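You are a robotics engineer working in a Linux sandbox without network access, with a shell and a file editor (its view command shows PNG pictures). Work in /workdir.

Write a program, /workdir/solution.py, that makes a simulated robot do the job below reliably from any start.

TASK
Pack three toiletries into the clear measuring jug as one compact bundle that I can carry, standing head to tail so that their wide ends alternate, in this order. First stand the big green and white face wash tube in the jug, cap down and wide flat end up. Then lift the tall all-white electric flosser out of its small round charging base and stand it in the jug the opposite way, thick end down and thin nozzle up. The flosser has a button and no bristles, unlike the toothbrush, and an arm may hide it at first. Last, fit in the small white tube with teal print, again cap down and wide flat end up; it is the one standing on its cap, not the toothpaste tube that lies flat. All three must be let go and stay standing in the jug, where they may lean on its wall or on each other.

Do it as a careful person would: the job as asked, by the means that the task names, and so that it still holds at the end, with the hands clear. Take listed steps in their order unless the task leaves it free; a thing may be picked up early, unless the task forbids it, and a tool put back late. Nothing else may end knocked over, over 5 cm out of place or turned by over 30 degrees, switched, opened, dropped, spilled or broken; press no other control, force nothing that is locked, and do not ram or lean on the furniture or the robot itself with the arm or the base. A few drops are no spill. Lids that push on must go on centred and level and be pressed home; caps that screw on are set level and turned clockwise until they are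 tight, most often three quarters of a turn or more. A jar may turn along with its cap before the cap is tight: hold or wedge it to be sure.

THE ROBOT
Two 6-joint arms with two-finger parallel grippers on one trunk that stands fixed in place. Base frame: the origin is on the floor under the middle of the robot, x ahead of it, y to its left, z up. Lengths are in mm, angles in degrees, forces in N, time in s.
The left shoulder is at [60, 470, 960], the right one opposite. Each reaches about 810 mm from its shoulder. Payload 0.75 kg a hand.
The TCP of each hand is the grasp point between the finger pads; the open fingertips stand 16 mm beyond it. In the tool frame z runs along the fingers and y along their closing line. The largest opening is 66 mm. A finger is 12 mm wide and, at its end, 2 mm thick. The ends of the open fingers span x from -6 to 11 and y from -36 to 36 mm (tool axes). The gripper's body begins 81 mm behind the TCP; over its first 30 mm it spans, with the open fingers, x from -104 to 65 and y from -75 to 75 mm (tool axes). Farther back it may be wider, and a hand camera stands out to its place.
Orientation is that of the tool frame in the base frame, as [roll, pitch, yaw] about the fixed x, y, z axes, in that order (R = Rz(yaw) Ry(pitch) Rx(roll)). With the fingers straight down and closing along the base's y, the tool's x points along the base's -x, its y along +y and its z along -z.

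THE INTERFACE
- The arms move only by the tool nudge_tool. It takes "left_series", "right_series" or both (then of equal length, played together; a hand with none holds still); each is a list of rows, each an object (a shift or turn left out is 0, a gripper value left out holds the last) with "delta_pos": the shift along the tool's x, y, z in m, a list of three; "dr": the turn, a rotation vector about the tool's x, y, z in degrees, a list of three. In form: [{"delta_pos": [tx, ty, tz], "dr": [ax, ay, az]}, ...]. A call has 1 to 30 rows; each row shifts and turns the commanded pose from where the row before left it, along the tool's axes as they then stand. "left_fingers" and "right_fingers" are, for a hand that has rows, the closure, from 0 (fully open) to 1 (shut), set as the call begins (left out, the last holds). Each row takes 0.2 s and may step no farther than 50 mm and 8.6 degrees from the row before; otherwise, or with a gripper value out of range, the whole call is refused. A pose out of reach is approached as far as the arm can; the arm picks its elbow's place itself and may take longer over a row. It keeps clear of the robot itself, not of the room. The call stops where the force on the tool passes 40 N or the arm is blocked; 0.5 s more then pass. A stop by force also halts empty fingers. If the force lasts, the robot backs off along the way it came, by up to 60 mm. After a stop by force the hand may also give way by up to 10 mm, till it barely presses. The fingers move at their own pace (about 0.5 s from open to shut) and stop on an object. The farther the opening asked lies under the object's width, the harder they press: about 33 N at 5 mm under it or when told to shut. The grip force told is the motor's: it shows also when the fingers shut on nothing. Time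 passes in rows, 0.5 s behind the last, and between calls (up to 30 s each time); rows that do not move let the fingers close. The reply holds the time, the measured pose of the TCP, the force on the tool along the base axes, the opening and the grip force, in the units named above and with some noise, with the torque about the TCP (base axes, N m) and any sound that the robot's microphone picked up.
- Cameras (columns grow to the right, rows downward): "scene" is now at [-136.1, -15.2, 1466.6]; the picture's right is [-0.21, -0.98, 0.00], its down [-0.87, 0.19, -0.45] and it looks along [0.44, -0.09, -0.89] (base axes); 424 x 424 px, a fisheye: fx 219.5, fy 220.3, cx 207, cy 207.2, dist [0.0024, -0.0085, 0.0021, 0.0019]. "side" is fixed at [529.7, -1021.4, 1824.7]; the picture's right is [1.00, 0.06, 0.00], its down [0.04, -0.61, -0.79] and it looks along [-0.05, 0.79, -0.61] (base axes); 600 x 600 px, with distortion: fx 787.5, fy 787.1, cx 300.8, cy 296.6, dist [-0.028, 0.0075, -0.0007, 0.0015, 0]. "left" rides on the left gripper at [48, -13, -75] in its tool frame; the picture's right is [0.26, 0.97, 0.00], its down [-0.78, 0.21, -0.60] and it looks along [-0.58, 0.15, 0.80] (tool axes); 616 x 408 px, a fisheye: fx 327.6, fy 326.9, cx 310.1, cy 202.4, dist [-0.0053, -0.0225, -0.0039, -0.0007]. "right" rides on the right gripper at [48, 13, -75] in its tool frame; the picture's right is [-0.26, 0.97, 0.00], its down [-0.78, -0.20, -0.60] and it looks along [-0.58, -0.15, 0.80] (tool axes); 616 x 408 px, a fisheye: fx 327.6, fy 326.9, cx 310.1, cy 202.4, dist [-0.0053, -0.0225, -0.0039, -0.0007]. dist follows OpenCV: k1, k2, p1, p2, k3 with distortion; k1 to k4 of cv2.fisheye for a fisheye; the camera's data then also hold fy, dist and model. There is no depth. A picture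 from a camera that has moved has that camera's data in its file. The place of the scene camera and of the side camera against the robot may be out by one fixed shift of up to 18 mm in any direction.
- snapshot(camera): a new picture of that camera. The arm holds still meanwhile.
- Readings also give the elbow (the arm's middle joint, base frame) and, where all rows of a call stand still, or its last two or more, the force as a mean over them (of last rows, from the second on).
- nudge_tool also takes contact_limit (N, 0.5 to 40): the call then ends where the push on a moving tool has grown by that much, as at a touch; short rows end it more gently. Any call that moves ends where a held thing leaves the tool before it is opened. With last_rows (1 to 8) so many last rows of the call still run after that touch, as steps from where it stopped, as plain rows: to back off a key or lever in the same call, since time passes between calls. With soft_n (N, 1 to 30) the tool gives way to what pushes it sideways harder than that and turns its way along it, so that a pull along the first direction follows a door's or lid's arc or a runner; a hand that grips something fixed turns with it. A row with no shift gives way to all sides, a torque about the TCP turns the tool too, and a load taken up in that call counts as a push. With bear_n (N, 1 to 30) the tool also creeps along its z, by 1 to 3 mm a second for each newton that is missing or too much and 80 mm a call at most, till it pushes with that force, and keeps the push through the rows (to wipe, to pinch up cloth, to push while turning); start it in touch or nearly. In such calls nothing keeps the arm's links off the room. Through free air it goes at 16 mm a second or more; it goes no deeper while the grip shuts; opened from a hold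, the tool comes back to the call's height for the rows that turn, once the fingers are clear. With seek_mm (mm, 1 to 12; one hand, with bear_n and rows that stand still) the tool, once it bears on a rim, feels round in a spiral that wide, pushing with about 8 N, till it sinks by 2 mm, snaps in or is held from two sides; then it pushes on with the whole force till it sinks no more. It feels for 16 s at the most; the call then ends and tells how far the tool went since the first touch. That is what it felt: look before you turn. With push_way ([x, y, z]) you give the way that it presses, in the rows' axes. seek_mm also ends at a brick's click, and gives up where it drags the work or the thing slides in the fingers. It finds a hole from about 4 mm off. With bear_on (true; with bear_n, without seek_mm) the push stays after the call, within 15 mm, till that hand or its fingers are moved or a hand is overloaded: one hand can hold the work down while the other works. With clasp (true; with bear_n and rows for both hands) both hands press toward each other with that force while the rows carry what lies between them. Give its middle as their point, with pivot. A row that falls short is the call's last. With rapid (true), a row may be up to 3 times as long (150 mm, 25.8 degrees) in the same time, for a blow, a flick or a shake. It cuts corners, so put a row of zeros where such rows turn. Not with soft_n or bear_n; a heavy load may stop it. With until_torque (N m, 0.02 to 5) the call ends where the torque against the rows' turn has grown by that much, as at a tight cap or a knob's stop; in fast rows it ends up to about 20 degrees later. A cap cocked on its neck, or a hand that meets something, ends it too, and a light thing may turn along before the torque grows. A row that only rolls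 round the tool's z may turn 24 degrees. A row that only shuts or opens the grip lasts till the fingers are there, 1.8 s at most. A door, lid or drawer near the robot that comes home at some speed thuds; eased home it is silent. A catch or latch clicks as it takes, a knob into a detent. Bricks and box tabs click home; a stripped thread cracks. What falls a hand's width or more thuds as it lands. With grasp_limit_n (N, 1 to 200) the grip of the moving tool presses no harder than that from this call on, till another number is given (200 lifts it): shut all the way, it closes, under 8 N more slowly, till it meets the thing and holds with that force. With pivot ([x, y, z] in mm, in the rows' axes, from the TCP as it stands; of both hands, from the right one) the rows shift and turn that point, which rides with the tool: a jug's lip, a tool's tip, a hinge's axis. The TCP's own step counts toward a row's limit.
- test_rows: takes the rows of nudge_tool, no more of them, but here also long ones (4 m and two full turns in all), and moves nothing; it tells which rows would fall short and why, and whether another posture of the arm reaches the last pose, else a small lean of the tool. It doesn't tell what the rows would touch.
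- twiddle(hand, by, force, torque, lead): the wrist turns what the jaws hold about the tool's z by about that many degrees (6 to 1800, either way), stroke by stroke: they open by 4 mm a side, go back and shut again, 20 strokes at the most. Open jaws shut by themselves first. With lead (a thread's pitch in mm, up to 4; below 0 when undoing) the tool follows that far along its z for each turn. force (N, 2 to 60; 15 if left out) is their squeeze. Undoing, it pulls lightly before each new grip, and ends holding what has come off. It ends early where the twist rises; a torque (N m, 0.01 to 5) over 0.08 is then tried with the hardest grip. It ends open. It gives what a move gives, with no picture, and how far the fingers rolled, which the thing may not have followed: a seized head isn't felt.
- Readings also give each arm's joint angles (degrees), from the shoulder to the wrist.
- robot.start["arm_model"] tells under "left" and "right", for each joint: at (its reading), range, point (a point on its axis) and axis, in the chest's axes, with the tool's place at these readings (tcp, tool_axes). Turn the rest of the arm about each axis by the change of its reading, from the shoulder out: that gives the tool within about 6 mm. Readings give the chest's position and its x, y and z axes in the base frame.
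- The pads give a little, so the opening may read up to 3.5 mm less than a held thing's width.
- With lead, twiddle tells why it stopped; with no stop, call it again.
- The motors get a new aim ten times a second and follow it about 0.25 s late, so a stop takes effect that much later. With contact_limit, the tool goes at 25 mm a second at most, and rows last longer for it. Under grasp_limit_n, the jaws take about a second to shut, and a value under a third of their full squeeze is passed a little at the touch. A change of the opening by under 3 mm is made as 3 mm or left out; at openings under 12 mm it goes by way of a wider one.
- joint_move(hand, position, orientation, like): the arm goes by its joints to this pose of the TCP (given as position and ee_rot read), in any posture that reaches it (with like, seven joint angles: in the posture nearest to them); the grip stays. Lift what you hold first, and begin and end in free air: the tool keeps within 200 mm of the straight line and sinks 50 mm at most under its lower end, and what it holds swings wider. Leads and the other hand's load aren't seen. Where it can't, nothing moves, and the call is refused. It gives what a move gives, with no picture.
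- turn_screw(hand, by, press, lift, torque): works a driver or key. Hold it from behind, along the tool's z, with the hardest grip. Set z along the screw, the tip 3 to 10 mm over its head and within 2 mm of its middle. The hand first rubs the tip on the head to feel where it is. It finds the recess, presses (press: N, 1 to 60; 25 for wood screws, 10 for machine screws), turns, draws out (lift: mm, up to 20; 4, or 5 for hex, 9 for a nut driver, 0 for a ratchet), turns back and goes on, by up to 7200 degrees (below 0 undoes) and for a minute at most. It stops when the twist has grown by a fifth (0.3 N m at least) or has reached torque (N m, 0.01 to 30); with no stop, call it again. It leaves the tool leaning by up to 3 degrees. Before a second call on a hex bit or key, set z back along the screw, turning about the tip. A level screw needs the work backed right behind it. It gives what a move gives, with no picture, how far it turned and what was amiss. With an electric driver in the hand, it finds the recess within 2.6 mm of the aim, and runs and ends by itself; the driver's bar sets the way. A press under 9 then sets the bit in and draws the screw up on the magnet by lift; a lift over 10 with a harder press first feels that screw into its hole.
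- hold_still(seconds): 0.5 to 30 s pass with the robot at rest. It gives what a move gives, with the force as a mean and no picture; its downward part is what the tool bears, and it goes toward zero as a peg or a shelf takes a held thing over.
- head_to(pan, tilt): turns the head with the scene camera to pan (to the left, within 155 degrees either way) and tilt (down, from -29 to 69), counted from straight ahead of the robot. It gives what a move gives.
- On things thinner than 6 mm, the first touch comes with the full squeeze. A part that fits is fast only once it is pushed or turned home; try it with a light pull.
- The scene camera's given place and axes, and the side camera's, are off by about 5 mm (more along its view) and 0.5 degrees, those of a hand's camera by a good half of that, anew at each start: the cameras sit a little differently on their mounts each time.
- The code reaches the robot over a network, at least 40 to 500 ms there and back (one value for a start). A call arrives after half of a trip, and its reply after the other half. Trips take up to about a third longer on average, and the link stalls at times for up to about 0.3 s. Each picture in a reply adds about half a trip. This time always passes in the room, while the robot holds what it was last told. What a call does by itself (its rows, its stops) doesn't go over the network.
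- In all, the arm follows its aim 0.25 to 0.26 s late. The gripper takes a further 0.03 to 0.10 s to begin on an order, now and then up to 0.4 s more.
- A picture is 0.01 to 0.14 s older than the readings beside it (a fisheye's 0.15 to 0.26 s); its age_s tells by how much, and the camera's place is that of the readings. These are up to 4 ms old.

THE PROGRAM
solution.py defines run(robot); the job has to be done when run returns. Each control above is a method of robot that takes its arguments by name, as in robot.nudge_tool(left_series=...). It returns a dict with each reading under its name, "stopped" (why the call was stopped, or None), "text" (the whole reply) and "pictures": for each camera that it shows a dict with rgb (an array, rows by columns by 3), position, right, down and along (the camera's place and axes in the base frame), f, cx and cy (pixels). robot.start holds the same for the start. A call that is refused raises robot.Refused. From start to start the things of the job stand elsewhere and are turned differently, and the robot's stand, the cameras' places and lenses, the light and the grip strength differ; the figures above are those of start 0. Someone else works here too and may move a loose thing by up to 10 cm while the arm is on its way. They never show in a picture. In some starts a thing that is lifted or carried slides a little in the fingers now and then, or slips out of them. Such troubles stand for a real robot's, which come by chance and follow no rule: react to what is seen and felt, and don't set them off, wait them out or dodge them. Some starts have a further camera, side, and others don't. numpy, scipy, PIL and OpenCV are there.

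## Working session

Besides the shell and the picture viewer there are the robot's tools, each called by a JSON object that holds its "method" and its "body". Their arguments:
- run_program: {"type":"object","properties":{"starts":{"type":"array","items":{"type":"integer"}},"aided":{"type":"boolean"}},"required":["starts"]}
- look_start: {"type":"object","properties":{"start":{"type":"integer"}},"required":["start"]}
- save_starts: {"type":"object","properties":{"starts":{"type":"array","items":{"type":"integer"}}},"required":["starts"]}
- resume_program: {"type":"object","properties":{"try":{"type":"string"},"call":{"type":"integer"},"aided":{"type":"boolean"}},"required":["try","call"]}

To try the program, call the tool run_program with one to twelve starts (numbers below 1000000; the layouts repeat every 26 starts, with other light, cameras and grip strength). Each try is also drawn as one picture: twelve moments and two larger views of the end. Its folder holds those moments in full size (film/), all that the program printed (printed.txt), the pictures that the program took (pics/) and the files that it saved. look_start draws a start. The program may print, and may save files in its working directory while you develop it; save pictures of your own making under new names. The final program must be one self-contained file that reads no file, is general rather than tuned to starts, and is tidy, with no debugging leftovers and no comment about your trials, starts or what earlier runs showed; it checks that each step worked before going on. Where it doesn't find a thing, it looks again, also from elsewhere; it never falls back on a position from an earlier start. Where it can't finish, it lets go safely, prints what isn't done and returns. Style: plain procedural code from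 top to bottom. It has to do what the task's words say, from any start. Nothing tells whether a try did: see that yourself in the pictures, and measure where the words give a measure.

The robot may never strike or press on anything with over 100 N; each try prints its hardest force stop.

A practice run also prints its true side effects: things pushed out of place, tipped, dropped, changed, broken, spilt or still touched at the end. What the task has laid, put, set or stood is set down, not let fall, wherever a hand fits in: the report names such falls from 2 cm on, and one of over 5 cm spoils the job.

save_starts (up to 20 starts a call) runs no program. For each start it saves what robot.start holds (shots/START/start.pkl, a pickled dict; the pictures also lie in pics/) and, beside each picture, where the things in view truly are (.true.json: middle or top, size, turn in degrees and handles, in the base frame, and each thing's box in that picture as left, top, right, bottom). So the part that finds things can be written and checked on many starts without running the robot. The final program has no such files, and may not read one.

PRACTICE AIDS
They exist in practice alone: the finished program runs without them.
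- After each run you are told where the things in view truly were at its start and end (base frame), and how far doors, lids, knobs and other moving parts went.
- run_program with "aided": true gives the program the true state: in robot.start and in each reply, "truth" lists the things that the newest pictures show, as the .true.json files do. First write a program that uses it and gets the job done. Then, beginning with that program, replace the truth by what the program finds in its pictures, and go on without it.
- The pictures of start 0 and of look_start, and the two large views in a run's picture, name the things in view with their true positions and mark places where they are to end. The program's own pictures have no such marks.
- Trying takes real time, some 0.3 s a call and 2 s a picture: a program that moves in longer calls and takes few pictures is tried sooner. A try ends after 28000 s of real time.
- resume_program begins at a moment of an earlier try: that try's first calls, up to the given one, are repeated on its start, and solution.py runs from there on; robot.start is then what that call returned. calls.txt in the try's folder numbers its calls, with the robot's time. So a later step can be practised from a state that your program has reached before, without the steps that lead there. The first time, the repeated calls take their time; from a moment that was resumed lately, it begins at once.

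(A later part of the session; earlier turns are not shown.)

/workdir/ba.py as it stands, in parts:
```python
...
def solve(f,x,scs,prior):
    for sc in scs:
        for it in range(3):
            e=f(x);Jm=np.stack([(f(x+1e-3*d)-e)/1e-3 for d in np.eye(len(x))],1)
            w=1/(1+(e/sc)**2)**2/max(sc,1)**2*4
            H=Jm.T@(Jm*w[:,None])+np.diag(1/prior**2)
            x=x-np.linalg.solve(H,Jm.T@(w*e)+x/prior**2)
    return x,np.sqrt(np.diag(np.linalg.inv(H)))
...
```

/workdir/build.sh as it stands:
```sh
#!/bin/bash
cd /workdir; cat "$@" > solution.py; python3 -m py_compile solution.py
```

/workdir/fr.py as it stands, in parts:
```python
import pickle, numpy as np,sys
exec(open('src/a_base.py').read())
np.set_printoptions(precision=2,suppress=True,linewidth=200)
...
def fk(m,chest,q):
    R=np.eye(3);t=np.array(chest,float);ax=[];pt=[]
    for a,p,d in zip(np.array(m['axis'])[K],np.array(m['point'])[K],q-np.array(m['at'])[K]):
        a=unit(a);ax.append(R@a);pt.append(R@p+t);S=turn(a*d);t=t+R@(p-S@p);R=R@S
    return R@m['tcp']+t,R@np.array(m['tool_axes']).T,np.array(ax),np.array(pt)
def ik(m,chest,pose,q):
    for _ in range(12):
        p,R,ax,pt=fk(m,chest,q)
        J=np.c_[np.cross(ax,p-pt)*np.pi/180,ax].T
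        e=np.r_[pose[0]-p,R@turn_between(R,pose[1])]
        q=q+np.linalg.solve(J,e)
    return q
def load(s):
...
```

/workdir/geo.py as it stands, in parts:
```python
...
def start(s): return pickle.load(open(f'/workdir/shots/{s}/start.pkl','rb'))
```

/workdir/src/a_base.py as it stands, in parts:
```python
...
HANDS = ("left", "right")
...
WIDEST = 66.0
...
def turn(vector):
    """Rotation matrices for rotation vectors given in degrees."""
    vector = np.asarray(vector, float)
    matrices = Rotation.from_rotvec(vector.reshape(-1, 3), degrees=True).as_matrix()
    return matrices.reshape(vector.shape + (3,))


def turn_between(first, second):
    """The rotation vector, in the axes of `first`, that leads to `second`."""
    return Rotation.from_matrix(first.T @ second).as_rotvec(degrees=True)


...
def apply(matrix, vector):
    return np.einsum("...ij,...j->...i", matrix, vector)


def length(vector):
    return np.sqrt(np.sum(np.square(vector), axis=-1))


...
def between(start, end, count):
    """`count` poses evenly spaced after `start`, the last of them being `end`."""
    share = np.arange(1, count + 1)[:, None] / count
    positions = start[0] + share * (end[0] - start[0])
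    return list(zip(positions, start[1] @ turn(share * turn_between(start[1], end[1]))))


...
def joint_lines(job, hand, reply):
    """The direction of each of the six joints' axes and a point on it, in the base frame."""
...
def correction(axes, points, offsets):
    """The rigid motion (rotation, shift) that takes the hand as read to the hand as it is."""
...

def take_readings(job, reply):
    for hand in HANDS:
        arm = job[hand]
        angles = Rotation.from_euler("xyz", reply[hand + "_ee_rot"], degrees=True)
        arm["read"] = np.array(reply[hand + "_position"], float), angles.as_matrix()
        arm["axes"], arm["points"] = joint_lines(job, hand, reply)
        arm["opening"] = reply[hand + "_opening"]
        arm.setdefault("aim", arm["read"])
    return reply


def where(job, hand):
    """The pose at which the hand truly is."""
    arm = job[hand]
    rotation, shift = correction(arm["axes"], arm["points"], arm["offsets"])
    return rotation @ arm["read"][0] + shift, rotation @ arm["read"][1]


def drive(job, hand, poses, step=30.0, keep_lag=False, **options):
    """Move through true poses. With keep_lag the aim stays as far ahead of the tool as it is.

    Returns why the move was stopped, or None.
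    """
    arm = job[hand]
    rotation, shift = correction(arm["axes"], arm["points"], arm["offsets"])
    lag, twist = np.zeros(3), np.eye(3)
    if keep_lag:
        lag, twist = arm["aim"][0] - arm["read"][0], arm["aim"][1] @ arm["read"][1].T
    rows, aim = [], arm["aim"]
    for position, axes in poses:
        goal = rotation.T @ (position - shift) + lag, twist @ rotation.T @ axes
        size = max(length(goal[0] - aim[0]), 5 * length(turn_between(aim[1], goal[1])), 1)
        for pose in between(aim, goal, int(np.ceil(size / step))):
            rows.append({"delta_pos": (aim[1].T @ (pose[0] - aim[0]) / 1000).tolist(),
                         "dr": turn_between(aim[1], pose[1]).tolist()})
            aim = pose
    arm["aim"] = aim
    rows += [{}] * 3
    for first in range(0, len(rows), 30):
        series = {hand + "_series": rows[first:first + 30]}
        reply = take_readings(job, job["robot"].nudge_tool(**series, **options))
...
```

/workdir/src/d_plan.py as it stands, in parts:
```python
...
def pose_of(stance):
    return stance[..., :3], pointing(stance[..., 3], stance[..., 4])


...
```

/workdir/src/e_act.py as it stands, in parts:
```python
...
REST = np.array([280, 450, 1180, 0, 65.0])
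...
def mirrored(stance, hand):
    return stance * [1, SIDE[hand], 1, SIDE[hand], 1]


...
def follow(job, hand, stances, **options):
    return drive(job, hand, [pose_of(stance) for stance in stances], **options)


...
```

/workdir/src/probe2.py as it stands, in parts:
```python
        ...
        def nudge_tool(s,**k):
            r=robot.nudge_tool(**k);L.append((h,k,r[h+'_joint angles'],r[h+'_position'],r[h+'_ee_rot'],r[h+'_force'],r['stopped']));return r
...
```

```bash
cd /workdir && sed -n 7,12p runs/011_start3/calls.txt | cut -c1-400; grep -h "TEXT" runs/010_start3/dev.txt | head; python3 - <<'E'
import pickle, numpy as np
m,s,log=pickle.load(open('runs/011_start3/log.pkl','rb'))
print(s.keys())
for i in (7,8,9): print(log[i][2:], len(log[i][1]['left_series']))
E
python3 fr.py 0 103 | cut -c1-140 | awk 'NR<12 || NR>52'
```

```text
7 14.1 s nudge_tool
8 16.5 s nudge_tool
9 17.6 s nudge_tool
10 19.6 s nudge_tool
11 21.2 s nudge_tool
12 24.2 s nudge_tool
 229.3   TEXT  head pan, tilt: [12.4, 38.0] heard: click stopped in row 9 (left hand): the hel
dict_keys(['stopped', 'text', 'clock', 'left_position', 'left_ee_rot', 'left_force', 'left_wrist_torque', 'left_opening', 'left_grip_force', 'left_joint angles', 'left_elbow', 'right_position', 'right_ee_rot', 'right_force', 'right_wrist_torque', 'right_opening', 'right_grip_force', 'right_joint angles', 'right_elbow', 'chest position', 'chest axes', 'head pan, tilt', 'arm_model'])
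([78.7, 35.8, 0.0, 28.6, -26.7, 110.5, 67.8], [241.1, -7.3, 1117.4], [177.6, 25.0, 179.3], [5.4, -33.3, 14.4], None) 9
([77.0, 41.1, 0.0, 14.7, -26.7, 116.8, 65.8], [251.9, -4.1, 1133.0], [-179.9, 24.1, -177.3], [-3.0, 10.2, -3.4], None) 7
([79.5, 26.8, 0.0, 45.2, -26.1, 101.7, 68.0], [233.6, 4.2, 1114.1], [177.7, 25.9, 174.7], [6.1, -30.2, 14.0], None) 7
fk err max [0.66 0.67 0.77] [0.12 0.15 0.11]
1 l dcmd  cmd-q [-0.03  1.01 -0.6  -0.04 -0.15  0.04] p [-1.3  3.8  5.7]
2 l dcmd [-2.19 -3.74  4.85  4.49 -2.07 -4.45] cmd-q [-0.33 -1.71  0.63  0.33 -0.34 -0.01] p [ -0.6  -5.2 -11.5]
3 l dcmd [  1.93   7.11 -11.72  -4.79   5.42   3.07] cmd-q [-0.03 -0.52  1.85  0.07 -0.94  0.58] p [-0.8  0.6  3.8]
4 l dcmd [  0.67  -9.18  19.43  -0.47 -10.14   3.87] cmd-q [-0.14 -1.96  1.07  0.17 -0.77  0.34] p [ -0.   -4.5 -11.6]
5 l dcmd [ -0.61   4.73 -10.28   0.85   5.13  -3.  ] cmd-q [-0.47  0.18  0.38  0.42 -0.26 -0.28] p [-3.1  0.   3.9]
6 l dcmd [  3.83   3.63  -6.68 -11.53   2.81   1.9 ] cmd-q [ 0.03  0.2   0.31 -0.21 -0.33  0.34] p [-0.8  1.4  2.6]
7 l dcmd [-2.81 -3.13  5.72 11.63 -1.31 -0.05] cmd-q [-0.29 -1.02 -0.87  0.08  0.47 -0.23] p [ -1.1  -4.5 -12.8]
8 l dcmd [ 1060.16  -348.    1004.82   277.03 -2118.78  1334.12] cmd-q [ 1061.2   -356.02  1020.74   278.08 -2126.22  1336.74] p [-24.6   9.
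9 l dcmd [ 18.74   7.2   37.6   78.54 -25.43  95.17] cmd-q [ 1077.32  -334.11  1027.4    355.81 -2136.49  1429.36] p [-21.2   7.1  -9.9]
10 l dcmd [ 2.2  -0.82  0.52 -0.2  -0.5  -1.51] cmd-q [ 1077.31  -333.94  1027.2    355.75 -2136.39  1428.87] p [-21.5   8.8 -10.5]
52 r dcmd  cmd-q [-0.09  0.3  -0.04  0.04 -0.22  0.13] p [-1.1 -1.4  2.3]
53 r dcmd [ 1.49 -4.8   8.05 -3.06 -1.51  5.44] cmd-q [-0.13 -1.62  0.19  0.02 -0.07 -0.13] p [ -0.1   5.2 -12.7]
54 r dcmd [ -1.72   8.31 -14.35   2.69   5.06  -4.73] cmd-q [-0.45  0.45 -0.55  0.53  0.19 -0.04] p [-2.4 -0.2  2.1]
55 r dcmd [ 1.   -9.36 16.01 -3.58 -7.06  2.71] cmd-q [-0.05 -1.96  0.99 -0.05 -0.7   0.3 ] p [  0.1   4.8 -12. ]
56 r dcmd [ -1.58  10.06 -18.4    5.12   8.85  -3.72] cmd-q [-0.44 -0.47  1.29  0.59 -0.93  0.28] p [-2.9 -0.4  2.1]
57 r dcmd [ 0.77 -9.98 16.93  0.15 -6.66  2.86] cmd-q [-0.03 -2.01  1.16  0.24 -0.75  0.33] p [  1.1   4.6 -11.2]
58 r dcmd [ -0.09   7.28 -11.49  -0.94   3.5   -2.42] cmd-q [-0.15 -0.18  0.93  0.15 -0.92  0.3 ] p [-1.8 -1.6  2.6]
59 r dcmd [ 0.75 -7.85 14.43 -0.34 -7.23  1.01] cmd-q [-0.24 -1.56  0.4   0.2  -0.33 -0.03] p [ -0.7   4.4 -11.2]
60 r dcmd [-0.14  6.3  -9.61 -0.04  4.37  1.04] cmd-q [-0.36  0.29 -0.18  0.13 -0.25  0.16] p [-3.1 -0.8  1.7]
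61 r dcmd [ 2.51 -5.57  9.52 -2.37 -5.55 -0.7 ] cmd-q [-0.09 -2.11  1.25 -0.   -0.8   0.03] p [ -0.3   5.2 -12.2]
62 r dcmd [ -53.59  -35.15   39.69   34.59   -3.82 -104.9 ] cmd-q [ 0.32  0.27 -0.86 -0.5   0.34  0.3 ] p [-1.1 -0.7 -2.8]
63 r dcmd [ -0.84  -2.65   8.96   3.34  -6.5  -12.25] cmd-q [ 0.55 -0.88  0.08 -0.57 -0.22  0.29] p [ 2.6 -0.1 -4.4]
64 r dcmd [ 2.12  2.73 -9.1  -4.25  6.84 15.47] cmd-q [ 0.78  0.6  -0.55 -0.78 -0.02  0.56] p [-1.8 -3.   0.8]
65 r dcmd [-4.53 -0.54  1.77  3.76 -3.41 -7.86] cmd-q [ 0.4   0.07  0.15 -0.3  -0.16 -0.12] p [ 0.2 -1.4  1.3]
66 r dcmd [ 3.28  0.4  -0.99 -2.94  2.09  6.24] cmd-q [ 0.79  0.45 -0.91 -0.76  0.31  0.49] p [-0.9 -2.7 -1.9]
67 r dcmd [ 2.81 -0.05 -0.92 -0.2   1.75 -1.58] cmd-q [ 0.73  0.38 -0.95 -0.59  0.11  0.26] p [-1.1 -3.1 -2.7]
68 r dcmd [-3.79  0.16 -0.26  0.97 -0.24 -2.88] cmd-q [ 0.49  0.53 -0.94 -0.4  -0.14  0.33] p [-2.9 -3.1 -2. ]
69 r dcmd [ 1.65 -1.65  3.35 -1.44 -1.64  5.81] cmd-q [ 0.71 -0.76  0.05 -0.63 -0.09  0.41] p [ 3.1 -0.6 -3.9]
70 r dcmd [ 0.74  2.59 -4.01 -0.06  2.14 -2.02] cmd-q [ 0.67  0.77 -0.96 -0.71  0.35  0.36] p [-2.  -2.8 -0.3]
71 r dcmd [ 1.48 -1.44  3.37  0.64 -4.44  4.62] cmd-q [ 0.71 -0.68  0.37 -0.57 -0.18  0.68] p [ 3.4 -0.7 -1.9]
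72 r dcmd [-29.91   1.07  24.64  25.   -78.26  -2.91] cmd-q [ 0.36  0.51 -0.3  -2.63 -0.47  2.11] p [-2.5  0.2  2.3]
73 r dcmd [  0.45   0.41  -3.35 -22.83   5.4   24.7 ] cmd-q [ 0.53  0.47 -1.37 -2.88  0.52  2.27] p [-3.5 -1.  -5. ]
74 r dcmd [ -0.66  -0.44   4.25  24.17  -6.49 -26.01] cmd-q [ 0.39  0.01  0.31 -2.14 -0.68  1.35] p [ 0.1 -0.3  2.1]
75 r dcmd [ -0.6   -1.73  -0.61 -10.38   4.9   10.51] cmd-q [ 0.44 -1.51 -0.3  -2.95 -0.12  2.36] p [  3.7  -0.2 -14.2]
76 r dcmd [ 1.74  2.54 -1.97  0.33 -3.45  0.28] cmd-q [ 0.73  0.44 -0.87 -2.14 -0.88  1.64] p [-4.3 -3.1 -4.9]
77 r dcmd [  4.72  -1.36  -1.96 -31.48   2.27  34.79] cmd-q [ 0.99 -0.91 -0.97 -4.03  0.24  3.29] p [  1.3  -3.5 -15.9]
78 r dcmd [ -4.87  -0.07   5.22  37.77  -3.89 -41.53] cmd-q [ 0.32 -1.   -0.03 -2.26 -0.46  1.6 ] p [ 2.4  0.  -8.9]
79 r dcmd [  0.58   2.75  -3.98 -10.55   3.02  11.06] cmd-q [ 0.69  0.53 -1.31 -3.24  0.17  2.65] p [-4.  -2.7 -4.3]
80 r dcmd [ -2.76  -1.93   0.92  13.52   1.21 -14.92] cmd-q [ 0.53 -1.4  -0.28 -2.8  -0.6   2.06] p [  3.   -0.7 -14.2]
81 r dcmd [  1.96  -0.45   5.35  14.77  -6.19 -14.82] cmd-q [ 0.69 -1.2  -0.01 -2.27 -0.87  1.89] p [  2.7  -2.4 -10.7]
82 r dcmd [ 48.62  17.54 -40.01 -49.79  39.38  54.85] cmd-q [ 0.04  0.41 -0.31  0.11 -0.32 -0.17] p [-1.2 -2.5  0.9]
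83 r dcmd [ 0.3   2.96 -2.54 -0.43 -0.25  0.62] cmd-q [ 0.06  0.64 -0.81 -0.23 -0.17  0.09] p [-2.5 -2.9 -0.4]
84 r dcmd [-0.74 -1.43  0.92  1.35  1.18 -1.86] cmd-q [-0.13 -0.81  0.16 -0.03  0.05 -0.21] p [ 0.9  3.2 -6.6]
85 r dcmd [ -5.88  -3.66   8.19  10.21  -9.88 -13.62] cmd-q [ 0.   -1.35  0.   -0.21  0.04 -0.12] p [  2.8   3.2 -13. ]
86 r dcmd [  7.27   2.4   -8.03 -12.48  10.91  16.81] cmd-q [ 0.2   0.98 -1.29 -0.12  0.47 -0.03] p [-1.6 -4.2  0.7]
87 r dcmd [-0.65  0.89  1.44  4.12 -6.46 -5.86] cmd-q [-0.02  0.56  0.11  0.05 -0.32 -0.14] p [-1.6 -1.8  5.5]
88 r dcmd [-0.48 -1.74  0.38 -2.07  3.78  2.88] cmd-q [ 0.1  -1.2  -0.1  -0.46  0.32  0.37] p [  2.7   3.7 -11.7]
89 r dcmd [ 0.5   2.85 -2.96 -1.85  0.45  2.56] cmd-q [ 0.04  0.41 -0.67 -0.07 -0.04 -0.14] p [-1.5 -2.  -1.2]
90 r dcmd [ 0.8  -2.46  2.26 -0.54  1.85  0.94] cmd-q [ 0.05 -1.32  0.   -0.03  0.3  -0.02] p [  3.5   3.6 -11.9]
91 r dcmd [ -2.66  -6.28  12.91  10.56 -13.32 -14.29] cmd-q [-0.11 -1.09 -0.05 -0.14 -0.14 -0.19] p [  1.    3.1 -10.9]
92 r dcmd [-10.49 -29.32  26.6   -7.87  33.39  14.12] cmd-q [ 0.   -0.27  0.14 -0.58 -0.1   0.23] p [-0.6  2.  -0.7]
93 r dcmd [ 0.12  0.02  0.01  1.26 -3.76 -4.18] cmd-q [ 0.12 -0.08 -0.04 -0.34 -0.18 -0.11] p [-0.7  0.1 -0.9]
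94 r dcmd [ 2.25 -1.98  2.7  -2.49  1.76  7.13] cmd-q [ 0.61 -0.28  0.13 -0.64  0.14  0.45] p [ 1.6  0.1 -0.5]
95 r dcmd [-3.13  5.12 -3.64  2.65  0.08 -7.02] cmd-q [ 0.42  1.05 -0.98 -0.58 -0.11  0.32] p [-4.4 -3.6 -0.8]
96 r dcmd [ 0.64 -3.01  0.89 -1.08  2.14  3.19] cmd-q [ 0.56 -0.22  0.06 -0.77  0.1   0.86] p [ 1.   0.4 -0.7]
97 r dcmd [ 2.66  1.45 -0.12 -0.65 -0.09  2.45] cmd-q [ 0.37  1.08 -0.14 -0.43  0.04  0.28] p [-1.9 -2.2  4.7]
98 r dcmd [-3.87 -0.93 -1.63  0.83  0.7  -3.18] cmd-q [ 0.38  0.16 -0.75 -0.71 -0.18  0.49] p [-2.7 -1.4 -4.3]
99 r dcmd [ 6.08 -3.33  4.66 -4.7  -4.34 10.86] cmd-q [ 0.29 -0.04  0.01 -0.5  -0.1   0.2 ] p [-0.3 -0.  -0.5]
100 r dcmd [ -5.53   2.75  -4.     5.12   5.51 -11.79] cmd-q [ 0.28  1.03 -0.98 -0.52  0.33  0.23] p [-3.6 -2.1 -0.7]
101 r dcmd [-1.97  4.92 -4.44  1.27  6.09 -3.57] cmd-q [ 0.57  1.02 -1.02 -0.71  0.28  0.55] p [-3.4 -2.9 -0.7]
102 r dcmd [-25.75 -17.53  -1.02  -3.32   6.11   6.65] cmd-q [ 1.99 -0.34 -0.82 -1.44  0.02  1.47] p [ 0.6 -2.6 -6.6]
```

```bash
cd /workdir && cat > fr2.py <<'E'
from fr import *
from scipy.optimize import least_squares
def prep(s,h):
    M,st,L=pickle.load(open(f'runs/011_start{s}/log.pkl','rb'))
    rp=lambda p,r:(np.array(p,float),Rotation.from_euler('xyz',r,degrees=True).as_matrix())
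    a0=aim=rp(st[h+'_position'],st[h+'_ee_rot']);out=[]
    for hh,k,q,p,r,F,stop in L:
        if hh!=h: continue
        prev=aim
        for row in k[h+'_series']:
            if row: prev=aim;aim=aim[0]+aim[1]@np.array(row['delta_pos'])*1000,aim[1]@turn(row['dr'])
        q=np.array(q)[K];read=rp(p,r);qi=ik(M[h],st['chest position'],read,q)
        f=fk(M[h],st['chest position'],qi)
        out.append(dict(aim=aim,prev=prev,read=read,q=qi,ax=f[2],pt=f[3],F=F))
    return M[h],st,a0,out
for s in (0,3):
    m,st,a0,o=prep(s,'right');c=st['chest position']
    def lags(g):
        G=turn(g[3:6]);out=[]
        for x in o:
            A=(a0[0]+g[:3]+G@(x['aim'][0]-a0[0]),G@x['aim'][1])
            out.append(ik(m,c,A,x['q'])-x['q'])
        return np.array(out)
    Q=np.array([x['q'] for x in o]);dq=np.diff(Q,axis=0,prepend=Q[:1])
    # gravity moments (unit: masses at elbow, wrist, tool)
    def grav(x):
        P=[x['pt'][2],x['pt'][4],x['read'][0]-90*x['read'][1][:,2]];ms=[0.8,0.6,1.0];first=[1,2,4]
        return np.array([sum(mm*np.cross(p-x['pt'][j],[0,0,-9.81e-3])@x['ax'][j] for p,mm,f in zip(P,ms,first) if j<=f+(f==4)) for j in range(6)])
    T=np.array([grav(x) for x in o]);S=np.sign(dq);ok=np.abs(dq)>0.3
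    def res(p):
        l=lags(p[:6]);a,b,cc=p[6:12],p[12:18],p[18:24]
        return np.r_[((l-S*(a+b*np.abs(T))+cc*T)*ok).ravel(),p[12:24]*.02]
    r=least_squares(res,np.zeros(24),loss='soft_l1',f_scale=.15,max_nfev=8);p=r.x
    print(s,'G',p[:6],'start rot',st['right_ee_rot'],'->',Rotation.from_matrix(turn(p[3:6])@a0[1]).as_euler('xyz',degrees=True),a0[0]+p[:3]);print(' a',p[6:12],'b',p[12:18].round(3),'sag',p[18:24].round(3))
    e=r.fun[:-12].reshape(-1,6);print(' rms',np.sqrt((e**2).sum(0)/ok.sum(0)),'T range',T.min(0),T.max(0))
    l=lags(p[:6])
    if s==0:
      for i in range(1,len(o),1): print(i,dq[i,:3].round(1),'lag',l[i],'T',T[i,1:3].round(1),'res',e[i,:3])
E
time python3 fr2.py
```

```text
0 G [-0.17 -0.49  1.42  0.68  0.06 -0.11] start rot [-179.4, -0.5, -180.0] -> [179.92  -0.56 179.9 ] [ 253.23 -141.69 1164.32]
 a [0.05 0.19 0.05 0.1  0.03 0.13] b [ 0.    0.09  0.08 -0.11  0.21  0.  ] sag [ 0.    0.09 -0.   -0.65  0.74  0.  ]
 rms [0.29 0.35 0.38 0.6  0.37 0.59] T range [ 0.    1.6   4.02 -0.22  0.13 -0.  ] [ 0.    9.52  5.62  0.47  0.95 -0.  ]
1 [ 70.8  70.4 -74.2] lag [-0.17  0.1  -0.36  0.27 -0.29  0.3 ] T [9.3 4.3] res [-0.22 -0.14  0.03]
2 [ 1.5 -2.9  7.8] lag [-0.21 -1.87 -0.01  0.24 -0.19  0.06] T [9.2 4.4] res [-0.26 -0.02 -0.42]
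3 [ -1.4   6.2 -13.6] lag [-0.54  0.36 -1.09  0.75  0.24  0.09] T [9.5 4.1] res [-0.49  0.13 -0.71]
4 [ 0.6 -7.  14.5] lag [-0.13 -2.23  0.82  0.18 -0.83  0.5 ] T [9.1 4.4] res [-0.18 -0.38  0.41]
5 [ -1.2   8.6 -18.7] lag [-0.53 -0.53  0.69  0.81 -0.85  0.41] T [9.5 4. ] res [-0.47 -0.76  1.06]
6 [ 0.4 -8.4 17.1] lag [-0.12 -2.3   1.03  0.48 -0.91  0.53] T [9.1 4.3] res [-0.17 -0.46  0.62]
7 [  0.    5.4 -11.3] lag [-0.24 -0.35  0.55  0.38 -0.95  0.47] T [9.4 4.2] res [-0.   -0.58  0.93]
8 [ 0.8 -6.5 15. ] lag [-0.32 -1.83  0.23  0.42 -0.48  0.16] T [9.1 4.5] res [-0.37  0.01 -0.19]
9 [-0.   4.4 -9. ] lag [-0.44  0.11 -0.52  0.35 -0.3   0.32] T [9.4 4.3] res [-0.   -0.13 -0.13]
10 [ 2.2 -3.2  8.1] lag [-0.16 -2.36  1.02  0.18 -0.91  0.21] T [9.2 4.5] res [-0.21 -0.49  0.61]
11 [-54.  -37.5  41.8] lag [-0.14 -0.1  -0.28  0.18 -0.11  0.1 ] T [5.1 4.6] res [-0.09  1.03 -0.71]
12 [-1.1 -1.5  8. ] lag [ 0.15 -1.2   0.6   0.09 -0.63  0.05] T [5.1 4.8] res [ 0.2  -0.08  0.16]
13 [ 1.9  1.2 -8.5] lag [ 0.32  0.23  0.02 -0.11 -0.47  0.38] T [5.1 4.6] res [0.27 0.01 0.44]
14 [-4.2 -0.   1.1] lag [-0.06 -0.28  0.74  0.39 -0.59 -0.35] T [5.2 4.7] res [-0.01  0.    0.31]
15 [2.9 0.  0.1] lag [ 0.34  0.09 -0.33 -0.09 -0.13  0.3 ] T [5.1 4.7] res [ 0.29 -0.   -0.  ]
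16 [ 2.9  0.  -0.9] lag [ 0.28 -0.   -0.39  0.07 -0.34  0.07] T [5.1 4.6] res [ 0.22 -0.    0.03]
17 [-3.6  0.  -0.3] lag [ 0.02  0.16 -0.35  0.29 -0.59  0.12] T [5.1 4.6] res [ 0.08 -0.    0.  ]
18 [ 1.4 -0.4  2.4] lag [ 0.26 -1.11  0.6   0.04 -0.53  0.21] T [5.1 4.7] res [0.21 0.01 0.17]
19 [ 0.8  1.1 -3. ] lag [ 0.22  0.4  -0.39 -0.05 -0.1   0.18] T [5.2 4.6] res [0.17 0.18 0.03]
20 [1.4 0.  2. ] lag [ 0.28 -1.04  0.91  0.1  -0.62  0.49] T [5.3 4.7] res [ 0.23 -0.    0.47]
21 [-29.5  -0.1  25.3] lag [ 0.12  0.46  0.26 -0.62 -0.72  0.67] T [6.2 5.6] res [ 0.17  0.   -0.24]
22 [ 0.3  0.5 -2.3] lag [ 0.27  0.39 -0.78 -1.52  0.11  1.5 ] T [6.2 5.6] res [ 0.    0.17 -0.29]
23 [-0.5  0.   2.6] lag [ 0.17 -0.03  0.87 -0.02 -0.92 -0.2 ] T [6.2 5.6] res [ 0.22 -0.    0.36]
24 [-0.7 -0.2 -0. ] lag [ 0.18 -1.57  0.28 -1.3  -0.44  1.27] T [6.1 5.6] res [ 0.24 -0.    0.  ]
25 [ 1.4  0.6 -1.4] lag [ 0.49  0.37 -0.3  -0.3  -1.21  0.38] T [6.3 5.6] res [0.44 0.15 0.19]
26 [ 4.5 -0.  -1.9] lag [ 0.72 -1.02 -0.42 -2.94 -0.24  2.84] T [6.3 5.6] res [0.66 0.   0.08]
27 [-4.2  0.   4.3] lag [ 0.09 -1.05  0.53 -0.17 -0.73  0.09] T [6.2 5.6] res [ 0.14 -0.    0.02]
28 [ 0.2  1.2 -2.7] lag [ 0.46  0.47 -0.75 -1.57 -0.19  1.56] T [6.4 5.6] res [ 0.    0.25 -0.25]
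29 [-2.6  0.  -0.1] lag [ 0.28 -1.46  0.3  -0.98 -0.86  0.81] T [6.4 5.6] res [ 0.33 -0.    0.  ]
30 [ 1.8 -0.7  5.1] lag [ 0.49 -1.22  0.53  0.25 -0.99 -0.06] T [6.2 5.5] res [0.44 0.1  0.03]
31 [ 49.3  15.9 -39.7] lag [-0.15  0.09 -0.07  0.59 -0.7  -0.15] T [8.1 5.4] res [-0.2  -0.14  0.41]
32 [ 0.3  2.7 -2. ] lag [-0.11  0.32 -0.6   0.24 -0.54  0.13] T [8.4 5.4] res [-0.    0.09 -0.12]
33 [-0.5  0.  -0. ] lag [-0.32 -1.13  0.39  0.45 -0.33 -0.19] T [8.4 5.4] res [-0.27 -0.    0.  ]
34 [-6.  -3.1  8.3] lag [-0.19 -1.64  0.27  0.42 -0.35 -0.25] T [8.1 5.5] res [-0.14  0.03 -0.23]
35 [ 7.1  0.1 -6.7] lag [ 0.    0.65 -1.06  0.35  0.09  0.01] T [8.  5.4] res [-0.05  0.   -0.58]
36 [-0.4  1.3  0. ] lag [-0.19  0.24  0.32  0.54 -0.69 -0.14] T [8.2 5.5] res [-0.14  0.01 -0.  ]
37 [-0.6  0.   0.6] lag [-0.1  -1.53  0.14  0.03 -0.06  0.39] T [8.2 5.4] res [-0.04 -0.   -0.35]
38 [ 0.6  1.2 -2.4] lag [-0.14  0.09 -0.45  0.4  -0.41 -0.09] T [8.3 5.4] res [-0.19 -0.14  0.03]
39 [ 0.8 -0.7  1.6] lag [-0.14 -1.65  0.23  0.44 -0.08  0.02] T [8.2 5.4] res [-0.19  0.04 -0.26]
40 [-2.5 -6.5 13. ] lag [-0.28 -1.37  0.17  0.45 -0.52 -0.31] T [7.6 5.5] res [-0.23  0.2  -0.33]
41 [-10.6 -30.1  26.4] lag [-0.33 -0.57  0.53  0.05 -0.56  0.08] T [3.4 5. ] res [-0.28  0.24  0.07]
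42 [ 0.  -0.2  0.2] lag [-0.21 -0.38  0.35  0.31 -0.63 -0.28] T [3.4 5.1] res [-0.  0. -0.]
43 [ 1.8 -1.8  2.5] lag [ 0.3  -0.57  0.5  -0.03 -0.33  0.32] T [3.2 5.1] res [0.25 0.2  0.04]
44 [-2.9  3.8 -2.5] lag [ 0.12  0.78 -0.61  0.06 -0.56  0.16] T [3.6 5.1] res [ 0.17  0.57 -0.15]
45 [ 0.5 -1.7 -0.2] lag [ 0.23 -0.51  0.45 -0.14 -0.36  0.71] T [3.4 5. ] res [0.18 0.3  0.  ]
46 [2.9 0.1 0.1] lag [ 0.08  0.79  0.23  0.18 -0.42  0.15] T [3.4 5. ] res [ 0.03  0.   -0.  ]
47 [-3.9 -0.  -1. ] lag [ 0.03 -0.15 -0.35 -0.06 -0.63  0.32] T [3.4 5. ] res [0.08 0.   0.11]
48 [ 6.2 -3.1  3.9] lag [-0.01 -0.35  0.37  0.09 -0.58  0.11] T [3.1 5.1] res [-0.06  0.41 -0.09]
49 [-5.5  1.7 -3. ] lag [-0.07  0.73 -0.58  0.12 -0.12  0.07] T [3.2 5. ] res [-0.02  0.52 -0.12]
50 [-2.3  4.9 -4.4] lag [ 0.23  0.72 -0.61 -0.07 -0.16  0.38] T [3.7 4.9] res [ 0.28  0.51 -0.17]
51 [-27.2 -16.2  -1.2] lag [ 0.9  -0.67 -0.19 -0.41 -0.35  0.88] T [1.6 4.7] res [ 0.95 -0.18  0.24]
3 G [-0.25  0.29  0.38 -0.16 -0.18 -0.19] start rot [-179.9, -0.5, -179.8] -> [-179.74   -0.32 -179.99] [ 300.05 -470.11 1157.88]
 a [0.1  0.03 0.02 0.15 0.15 0.28] b [ 0.    0.11  0.06 -0.02  0.1   0.  ] sag [ 0.    0.08  0.04 -0.16  0.5   0.  ]
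 rms [0.27 0.61 0.69 0.45 0.36 0.4 ] T range [ 0.    1.57  4.06 -0.19  0.11  0.  ] [0.   9.62 5.62 0.48 0.94 0.  ]
real	0m56.182s
user	0m55.614s
sys	0m0.126s
```

```bash
cd /workdir && cp src/a_base.py /tmp/a_base_old.py && python3 - <<'E'
s=open('src/a_base.py').read()
i=s.index('def take_readings')
new='''def take_readings(job, reply):
    for hand in HANDS:
        arm = job[hand]
        angles = Rotation.from_euler("xyz", reply[hand + "_ee_rot"], degrees=True)
        arm["read"] = np.array(reply[hand + "_position"], float), angles.as_matrix()
        arm["axes"], arm["points"] = joint_lines(job, hand, reply)
        limits = np.array(job["robot"].start["arm_model"][hand]["range"]) + [5, -5]
        arm["leeway"] = np.delete(limits - np.array(reply[hand + "_joint angles"])[:, None], 2, axis=0)
        arm["opening"] = reply[hand + "_opening"]
        arm.setdefault("aim", arm["read"])
    return reply


def turned(arm, changes):
    """The pose that would be read after these changes of the joints' angles."""
    rotation, shift = correction(arm["axes"], arm["points"], changes)
    return apply(rotation, arm["read"][0]) + shift, rotation @ arm["read"][1]


def where(job, hand):
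    """The pose at which the hand truly is."""
    return turned(job[hand], job[hand]["offsets"])


def changes_for(arm, pose, guess):
    """The changes of the joints' angles, near `guess`, that bring the hand closest to a pose."""
    for _ in range(6):
        positions, axes = turned(arm, guess + 0.01 * np.eye(7, 6))
        errors = np.c_[positions - pose[0], 4 * Rotation.from_matrix(axes @ pose[1].T).as_rotvec(degrees=True)]
        if length(errors[6]) < 0.1:
            break
        slope = (errors[:6] - errors[6]) / 0.01
        guess = guess - np.linalg.solve(slope @ slope.T + 0.05 * np.eye(6), slope @ errors[6])
        guess = np.clip(guess, *arm["leeway"].T)
    return guess


def levers(arm, changes):
    """How far out the hand's weight hangs from each joint; a joint's friction grows with that."""
    positions, _ = turned(arm, changes + np.eye(7, 6))
    return np.maximum(np.degrees(np.abs(positions[:6, 2] - positions[6, 2])) - 40, 150)


def lag_of(arm):
    """How far each joint trails its motor's aim."""
    return changes_for(arm, arm["aim"], np.zeros(6))


def send(job, hand, aims, step, **options):
    """Lead the motors' aim through these poses, and wait for the arm. Returns why it was stopped, or None."""
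    arm = job[hand]
    rows, poses = [], [arm["aim"]]
    for aim in aims:
        size = max(length(aim[0] - poses[-1][0]), 5 * length(turn_between(poses[-1][1], aim[1])), 1)
        for pose in between(poses[-1], aim, int(np.ceil(size / step))):
            rows.append({"delta_pos": (poses[-1][1].T @ (pose[0] - poses[-1][0]) / 1000).tolist(),
                         "dr": turn_between(poses[-1][1], pose[1]).tolist()})
            poses.append(pose)
    arm["aim"] = poses[-1]
    rows += [{}] * 3
    for first in range(0, len(rows), 30):
        series = {hand + "_series": rows[first:first + 30]}
        reply = take_readings(job, job["robot"].nudge_tool(**series, **options))
        if reply["stopped"]:
            arm["aim"] = arm["read"]
            return reply["stopped"]
    return None


def feel_friction(job, hand):
    """Rock all joints to and fro, to learn how far each trails its aim."""
    arm, lags = job[hand], []
    for size in (-3, 5, -5):
        send(job, hand, [turned(arm, lag_of(arm) + size * np.array([1, 1, -1, 1, 1, -1]))], 15)
        lags.append(lag_of(arm))
    arm["friction"] = np.abs(lags[1] - lags[2]) / 2 / levers(arm, np.zeros(6))
    arm["way"], arm["sag"] = np.sign(lags[2] - lags[1]), (lags[1] + lags[2]) / 2


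def drive(job, hand, poses, step=30.0, **options):
    """Move the hand through true poses, aiming each joint ahead by as much as its friction holds it back.

    Returns why the move was stopped, or None.
    """
    arm = job[hand]
    pose, wanted, angles, aims = where(job, hand), arm["offsets"][:6], np.zeros(6), []
    for goal in poses:
        size = max(length(goal[0] - pose[0]), 5 * length(turn_between(pose[1], goal[1])), 1)
        for pose in between(pose, goal, int(np.ceil(size / step))):
            wanted = changes_for(arm, pose, wanted)
            change = wanted - arm["offsets"][:6] - angles
            change[np.abs(change) < 0.1] = 0
            arm["way"] = np.where(change == 0, arm["way"], np.sign(change))
            lead = arm["sag"] + arm["way"] * arm["friction"] * levers(arm, angles)
            if not aims:
                aims.append(turned(arm, lead))
            angles = angles + change
            aims.append(turned(arm, angles + lead))
    stopped = send(job, hand, aims, min(1.4 * step, 42), **options)
    if not stopped:
        arm["sag"] = lag_of(arm) - arm["way"] * arm["friction"] * levers(arm, np.zeros(6))
    return stopped


def settle(job, hand, pose, tolerance=1.5, tries=3):
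    """Work off what the soft joints leave between the hand and `pose`."""
    for _ in range(tries):
        position, axes = where(job, hand)
        if length(position - pose[0]) < tolerance and length(turn_between(axes, pose[1])) < tolerance / 2:
            break
        stopped = drive(job, hand, [pose], step=10)
        if stopped:
            return stopped
    return None


def set_fingers(job, hand, opening, **options):
    closure = float(np.clip(1 - opening / WIDEST, 0, 1))
    orders = {hand + "_series": [{}, {}], hand + "_fingers": closure}
    reply = take_readings(job, job["robot"].nudge_tool(**orders, **options))
    if reply["stopped"]:
        job[hand]["aim"] = job[hand]["read"]
'''
open('src/a_base.py','w').write(s[:i]+new)
E
cat > src/probe3.py <<'E'
np.set_printoptions(precision=1,suppress=True,linewidth=200)
def run(robot):
    job={'robot':robot,'counter':900.0};F=open('dev.txt','w')
    def P(*a): print(*a,file=F,flush=True)
    for h in HANDS: job[h]={'offsets':np.zeros(12),'friction':np.zeros(6),'way':np.zeros(6),'sag':np.zeros(6)}
    take_readings(job,robot.start);rs=np.random.default_rng(1)
    def err(h,st):
        p=where(job,h);return np.r_[p[0]-st[:3],turn_between(pose_of(st)[1],p[1])]
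    follow(job,'right',[mirrored(REST,'right')],step=40)
    for h in HANDS:
        follow(job,h,[mirrored(np.array([420,380,1140,-40,60.]),h)],step=40)
        feel_friction(job,h);a=job[h];P(h,'play',(a['friction']*levers(a,np.zeros(6)))*10,'lev',levers(a,np.zeros(6)),'sag',a['sag']*10)
        for st in ([270,40,1135,-20,60],[350,300,1160,-65,80],[580,440,1130,-10,20],[430,60,1150,-45,45]):
            st=mirrored(np.array(st,float),h)
            follow(job,h,[st],step=40);P(h,st,'long',err(h,st))
            E=[]
            for k in range(5):
                g=st+rs.normal(size=5)*[1,1,1,.3,.3]*(4 if k%2 else 10)
                follow(job,h,[g],step=10);e=err(h,g);E.append(length(e[:3]))
                if length(e[:3])>1.5:
                    follow(job,h,[g],step=10);E[-1]=(round(E[-1],1),round(length(err(h,g)[:3]),1))
            P('  ',[np.round(e,1).tolist() for e in E])
        follow(job,h,[mirrored(REST,h)],step=40)
    h='right';a=job[h]
    follow(job,h,[mirrored(np.array([270,40,1135,-20,60.]),h)],step=40)
    d=a['read'][1].T@np.array([.3,.95,0])*.03
    r=robot.nudge_tool(right_series=[{'delta_pos':d.tolist()}]*4+[{}]*3);P(r['stopped'],r['text'])
    take_readings(job,r)
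    r=robot.nudge_tool(right_series=[{'delta_pos':(-d).tolist()}]*4+[{}]*3);P(r['right_position'],r['clock'])
    r=robot.joint_move(hand=h,position=r['right_position'],orientation=r['right_ee_rot'],like=r['right_joint angles']);P(r['text'])
E
./build.sh src/[a-e]_*.py src/probe3.py
```

```text
(no output)
```

{"method": "run_program", "body": {"starts": [3], "aided": true}}

```text
start 3: the program ran to its end; ended at 199 s after 96 calls; force stops 0; side effects: none; picture: runs/012_start3/film.png
truly, at the start (base frame, mm): face wash tube middle [386.0, 174.0, 970.0], turned 178.0 degrees; jug top [437.0, 22.0, 904.0], turned -170.0 degrees; power flosser middle [778.0, 466.0, 1036.0], turned -78.0 degrees; muscle gel tube middle [312.0, -162.0, 956.0], turned -47.0 degrees; hairbrush middle [444.0, 322.0, 930.0], turned -7.0 degrees; white face cloth middle [479.0, 341.0, 907.0], its own corners [[336.0, 248.0, 905.0], [340.0, 252.0, 910.0], [639.0, 286.0, 908.0], [636.0, 289.0, 903.0]], 50% lying open; measuring jug middle [423.0, 19.0, 972.0], turned -170.0 degrees; box clasp middle [602.0, 98.0, 944.0], turned to -0.0 degrees (shut 0.0, open 80.0); mirror light knob middle [681.0, 342.0, 955.0], turned to 0.0 degrees (shut 0.0, open 90.0); lighted mirror head middle [727.0, 329.0, 1282.0], turned to 29.6 degrees (shut -10.0, open 32.0)
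truly, at the end (base frame, mm): face wash tube middle [386.0, 174.0, 970.0], turned 178.0 degrees; jug top [437.0, 22.0, 904.0], turned -170.0 degrees; power flosser middle [778.0, 466.0, 1036.0], turned -78.0 degrees; muscle gel tube middle [312.0, -162.0, 956.0], turned -47.0 degrees; measuring jug middle [423.0, 19.0, 972.0], turned -170.0 degrees; hairbrush middle [444.0, 322.0, 930.0], turned -7.0 degrees; white face cloth middle [479.0, 341.0, 907.0], its own corners [[336.0, 248.0, 905.0], [340.0, 252.0, 910.0], [639.0, 286.0, 908.0], [636.0, 289.0, 903.0]], 50% lying open; bandage box middle [628.0, -70.0, 951.0], turned -90.0 degrees; wrapped bandage middle [633.0, -69.0, 944.0], its own corners [[591.0, -54.0, 902.0], [591.0, -84.0, 902.0], [662.0, -84.0, 996.0], [662.0, -54.0, 996.0]], 68% lying open; wrapped bandage middle [639.0, -71.0, 949.0], its own corners [[602.0, -56.0, 902.0], [602.0, -86.0, 902.0], [665.0, -86.0, 1004.0], [665.0, -56.0, 1004.0]], 60% lying open; wrapped bandage middle [645.0, -69.0, 954.0], its own corners [[614.0, -54.0, 902.0], [614.0, -84.0, 902.0], [667.0, -84.0, 1010.0], [667.0, -54.0, 1010.0]], 49% lying open; box clasp middle [602.0, 98.0, 944.0], turned to -0.0 degrees (shut 0.0, open 80.0); wrapped bandage middle [649.0, -71.0, 957.0], its own corners [[622.0, -56.0, 902.0], [622.0, -86.0, 902.0], [668.0, -86.0, 1014.0], [668.0, -56.0, 1014.0]], 45% lying open; wrapped bandage middle [652.0, -69.0, 958.0], its own corners [[629.0, -54.0, 902.0], [629.0, -84.0, 902.0], [669.0, -84.0, 1017.0], [669.0, -54.0, 1017.0]], 42% lying open
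truly, parts that move: box clasp turns from 0 (shut) to 80 (open) degrees: -0 at the start, -0 to -0 on the way, -0 at the end; mirror light knob turns from 0 (shut) to 90 (open) degrees: 0 at the start, 0 to 0 on the way, 0 at the end; lighted mirror head turns from -10 (shut) to 32 (open) degrees: 29.6 at the start, 29.6 to 29.6 on the way, 29.6 at the end; flosser button slides from 0 (shut) to 2 (open) mm: -0 at the start, -0 to -0 on the way, -0 at the end; jewelry box lid turns from 0 (shut) to 92 (open) degrees: -0 at the start, -0 to -0 on the way, -0 at the end; soap pump slides from 0 (shut) to 12 (open) mm: -0 at the start, -0 to -0 on the way, -0 at the end; top vanity drawer slides from 0 (shut) to 380 (open) mm: 0 at the start, 0 to 0 on the way, 0 at the end; corner tap lever turns from 0 (shut) to 24 (open) degrees: -0 at the start, -0 to -0 on the way, -0 at the end
```

```bash
cd /workdir && cut -c1-900 runs/012_start3/dev.txt
```

```text
left play [0.7 9.2 6.9 2.8 3.6 2.1] lev [150.  324.9 343.5 150.  150.  150. ] sag [ 3.1 -3.  -4.3 -5.1 -0.4  2.8]
left [ 270.   40. 1135.  -20.   60.] long [-0.8 -4.8  1.  -0.5 -0.7  0.3]
   [[3.1, 1.7], [2.0, 0.4], 0.7, [3.1, 2.7], 0.6]
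left [ 350.  300. 1160.  -65.   80.] long [ 0.1 -1.9  3.2  0.5 -0.6  0.3]
   [[4.0, 1.5], 1.4, 1.3, [1.5, 0.8], [1.8, 0.9]]
left [ 580.  440. 1130.  -10.   20.] long [ 1.3 -2.6 -7.1  0.2  0.9 -0.8]
   [[4.6, 7.1], [6.2, 4.2], [3.4, 7.3], [3.0, 7.9], 0.8]
left [ 430.   60. 1150.  -45.   45.] long [-1.5  0.8 -0.7 -0.3  0.1  0. ]
   [[4.5, 4.8], [7.9, 6.6], 0.7, [5.3, 4.5], [4.9, 8.4]]
right play [0.5 5.9 2.3 3.2 2.5 2.8] lev [150.  322.  345.8 150.  150.  150. ] sag [ 0.7 -2.6 -0.9  1.5 -2.3  1.4]
right [ 270.  -40. 1135.   20.   60.] long [-3.1  1.2 -6.2  0.7 -0.1 -0.5]
   [[2.3, 3.5], 1.4, [3.2, 0.9], [2.6, 4.2], [3.4, 3.6]]
right [ 350. -300. 1160.   65.   80.] long [-1.   1.4  6.1 -0.  -1.1 -0.6]
   [[2.2, 1.3], [3.9, 2.8], [3.2, 2.5], [3.2, 0.8], [3.6, 1.3]]
right [ 580. -440. 1130.   10.   20.] long [ 2.  -2.5 -3.9  0.4  0.1  0.3]
   [[3.3, 2.1], [2.8, 1.5], [1.8, 1.4], [4.0, 3.7], [1.9, 0.8]]
right [ 430.  -60. 1150.   45.   45.] long [-1.1  0.7 -8.5 -0.2  0.9  0.1]
   [[3.6, 2.0], [1.5, 3.6], [3.7, 4.1], [2.3, 2.0], [3.8, 1.4]]
None clock: 195.4
left_position: [275.5, 449.0, 1185.3]
left_ee_rot: [-178.7, 26.4, -179.8]
left_force: [2.9, -3.8, -5.0]
left_wrist_torque: [-0.01, -0.24, 0.07]
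left_opening: 66.0
left_grip_force: 0.1
left_joint angles: [7.6, -38.7, 0.0, 102.4, -2.2, 90.0, 6.9]
left_elbow: [-80.1, 488.9, 1230.9]
right_position: [299.7, 40.3, 1128.6]
right_ee_rot: [-178.4, 30.6, -159.5]
right_force: [-2.8, -9.0, -2.7]
right_wrist_torque: [0.23, 0.0, 0.12]
right_opening: 66.0
right_grip_force: 0.0
right_joint angles: [73.4, 42.8, 0.0, 14.8, -25.6, 102.8, 43.1]
right_elbow: [130.9, -233.1, 1139.8]
right hand out of reach, approached as far as the arm can: row 3 (row 3: the arm is stretched; short by 8.0 mm and 0.0 degrees)
right joints allow a turn about the tool's z of: [130.0, -210.0]
chest position: [-0.0, -0.1, 959.9]
chest axes: [[1.0, 0.0, 0.0], [0.0, 1.0, 0.0], [0.0, 0.0, 1.0]]
head pan, tilt: [12.4, 38.0]
[265.0, -70.9, 1119.3] 197.6
clock: 198.5
left_position: [275.5, 449.0, 1185.3]
left_ee_rot: [-178.7, 26.4, -179.8]
left_force: [3.4, -2.6, -5.0]
left_wrist_torque: [0.0, -0.3, 0.03]
left_opening: 66.0
left_grip_force: 0.1
left_joint angles: [7.6, -38.7, 0.0, 102.4, -2.2, 90.0, 6.9]
left_elbow: [-80.1, 488.9, 1230.9]
right_position: [264.7, -70.3, 1116.9]
right_ee_rot: [-176.6, 29.1, -158.7]
right_force: [-0.7, -3.7, -0.2]
right_wrist_torque: [0.28, -0.12, 0.13]
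right_opening: 66.0
right_grip_force: 0.1
right_joint angles: [73.7, 6.7, 0.0, 75.7, -25.1, 82.5, 53.1]
right_elbow: [85.9, -380.1, 1251.0]
chest position: [-0.0, -0.1, 959.9]
chest axes: [[1.0, 0.0, 0.0], [0.0, 1.0, 0.0], [0.0, 0.0, 1.0]]
head pan, tilt: [12.4, 38.0]
```

```bash
cd /workdir && cat > src/probe4.py <<'E'
import pickle
def run(robot):
    job={'robot':robot,'counter':900.0};L=[]
    for h in HANDS: job[h]={'offsets':np.zeros(12),'friction':np.zeros(6),'way':np.zeros(6),'sag':np.zeros(6)}
    take_readings(job,robot.start);rs=np.random.default_rng(1);r=robot.start
    for h in HANDS:
        p,o=r[h+'_position'],r[h+'_ee_rot']
        take_readings(job,robot.joint_move(hand=h,position=p,orientation=o,like=r[h+'_joint angles']))
        job[h]['aim']=np.array(p),Rotation.from_euler('xyz',o,degrees=True).as_matrix()
    follow(job,'right',[mirrored(REST,'right')],step=40)
    for h in HANDS:
        a=job[h]
        for st in ([420,380,1140,-40,60.],[270,40,1135,-20,60],[300,330,1120,-35,70],[580,440,1130,-10,20],[430,60,1150,-45,45]):
            st=mirrored(np.array(st,float),h);a['sag']*=0
            follow(job,h,[st],step=40)
            for k,(size,n) in enumerate(((-3,4),(5,4),(-5,4),(4,12),(-4,12),(3,2),(-3,2))):
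                l=lag_of(a);d=size*np.array([1,1,1,1,-1,-1]);before=a['read']
                send(job,h,[turned(a,l+d*(i+1)/n) for i in range(n)],42)
                L.append((h,st,size,n,lag_of(a),-changes_for(a,before,np.zeros(6)),a['axes'],a['points'],a['read']))
        a['sag']*=0;follow(job,h,[mirrored(REST,h)],step=40)
    pickle.dump(L,open('log.pkl','wb'))
E
./build.sh src/[a-e]_*.py src/probe4.py
```

```text
(no output)
```

{"method": "run_program", "body": {"starts": [3], "aided": true}}

```text
start 3: the program ran to its end; ended at 208 s after 85 calls; force stops 0; side effects: none; picture: runs/013_start3/film.png
truly, at the start (base frame, mm): face wash tube middle [386.0, 174.0, 970.0], turned 178.0 degrees; jug top [437.0, 22.0, 904.0], turned -170.0 degrees; power flosser middle [778.0, 466.0, 1036.0], turned -78.0 degrees; muscle gel tube middle [312.0, -162.0, 956.0], turned -47.0 degrees; hairbrush middle [444.0, 322.0, 930.0], turned -7.0 degrees; white face cloth middle [479.0, 341.0, 907.0], its own corners [[336.0, 248.0, 905.0], [340.0, 252.0, 910.0], [639.0, 286.0, 908.0], [636.0, 289.0, 903.0]], 50% lying open; measuring jug middle [423.0, 19.0, 972.0], turned -170.0 degrees; box clasp middle [602.0, 98.0, 944.0], turned to -0.0 degrees (shut 0.0, open 80.0); mirror light knob middle [681.0, 342.0, 955.0], turned to 0.0 degrees (shut 0.0, open 90.0); lighted mirror head middle [727.0, 329.0, 1282.0], turned to 29.6 degrees (shut -10.0, open 32.0)
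truly, at the end (base frame, mm): face wash tube middle [386.0, 174.0, 970.0], turned 178.0 degrees; jug top [437.0, 22.0, 904.0], turned -170.0 degrees; power flosser middle [778.0, 466.0, 1036.0], turned -78.0 degrees; muscle gel tube middle [312.0, -162.0, 956.0], turned -47.0 degrees; hairbrush middle [444.0, 322.0, 930.0], turned -7.0 degrees; white face cloth middle [479.0, 341.0, 907.0], its own corners [[336.0, 248.0, 905.0], [340.0, 252.0, 910.0], [639.0, 286.0, 908.0], [636.0, 289.0, 903.0]], 50% lying open
truly, parts that move: box clasp turns from 0 (shut) to 80 (open) degrees: -0 at the start, -0 to -0 on the way, -0 at the end; mirror light knob turns from 0 (shut) to 90 (open) degrees: 0 at the start, 0 to 0 on the way, 0 at the end; lighted mirror head turns from -10 (shut) to 32 (open) degrees: 29.6 at the start, 29.6 to 29.6 on the way, 29.6 at the end; flosser button slides from 0 (shut) to 2 (open) mm: -0 at the start, -0 to -0 on the way, -0 at the end; jewelry box lid turns from 0 (shut) to 92 (open) degrees: -0 at the start, -0 to -0 on the way, -0 at the end; soap pump slides from 0 (shut) to 12 (open) mm: -0 at the start, -0 to -0 on the way, -0 at the end; top vanity drawer slides from 0 (shut) to 380 (open) mm: 0 at the start, 0 to 0 on the way, 0 at the end; corner tap lever turns from 0 (shut) to 24 (open) degrees: -0 at the start, -0 to -0 on the way, -0 at the end
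```

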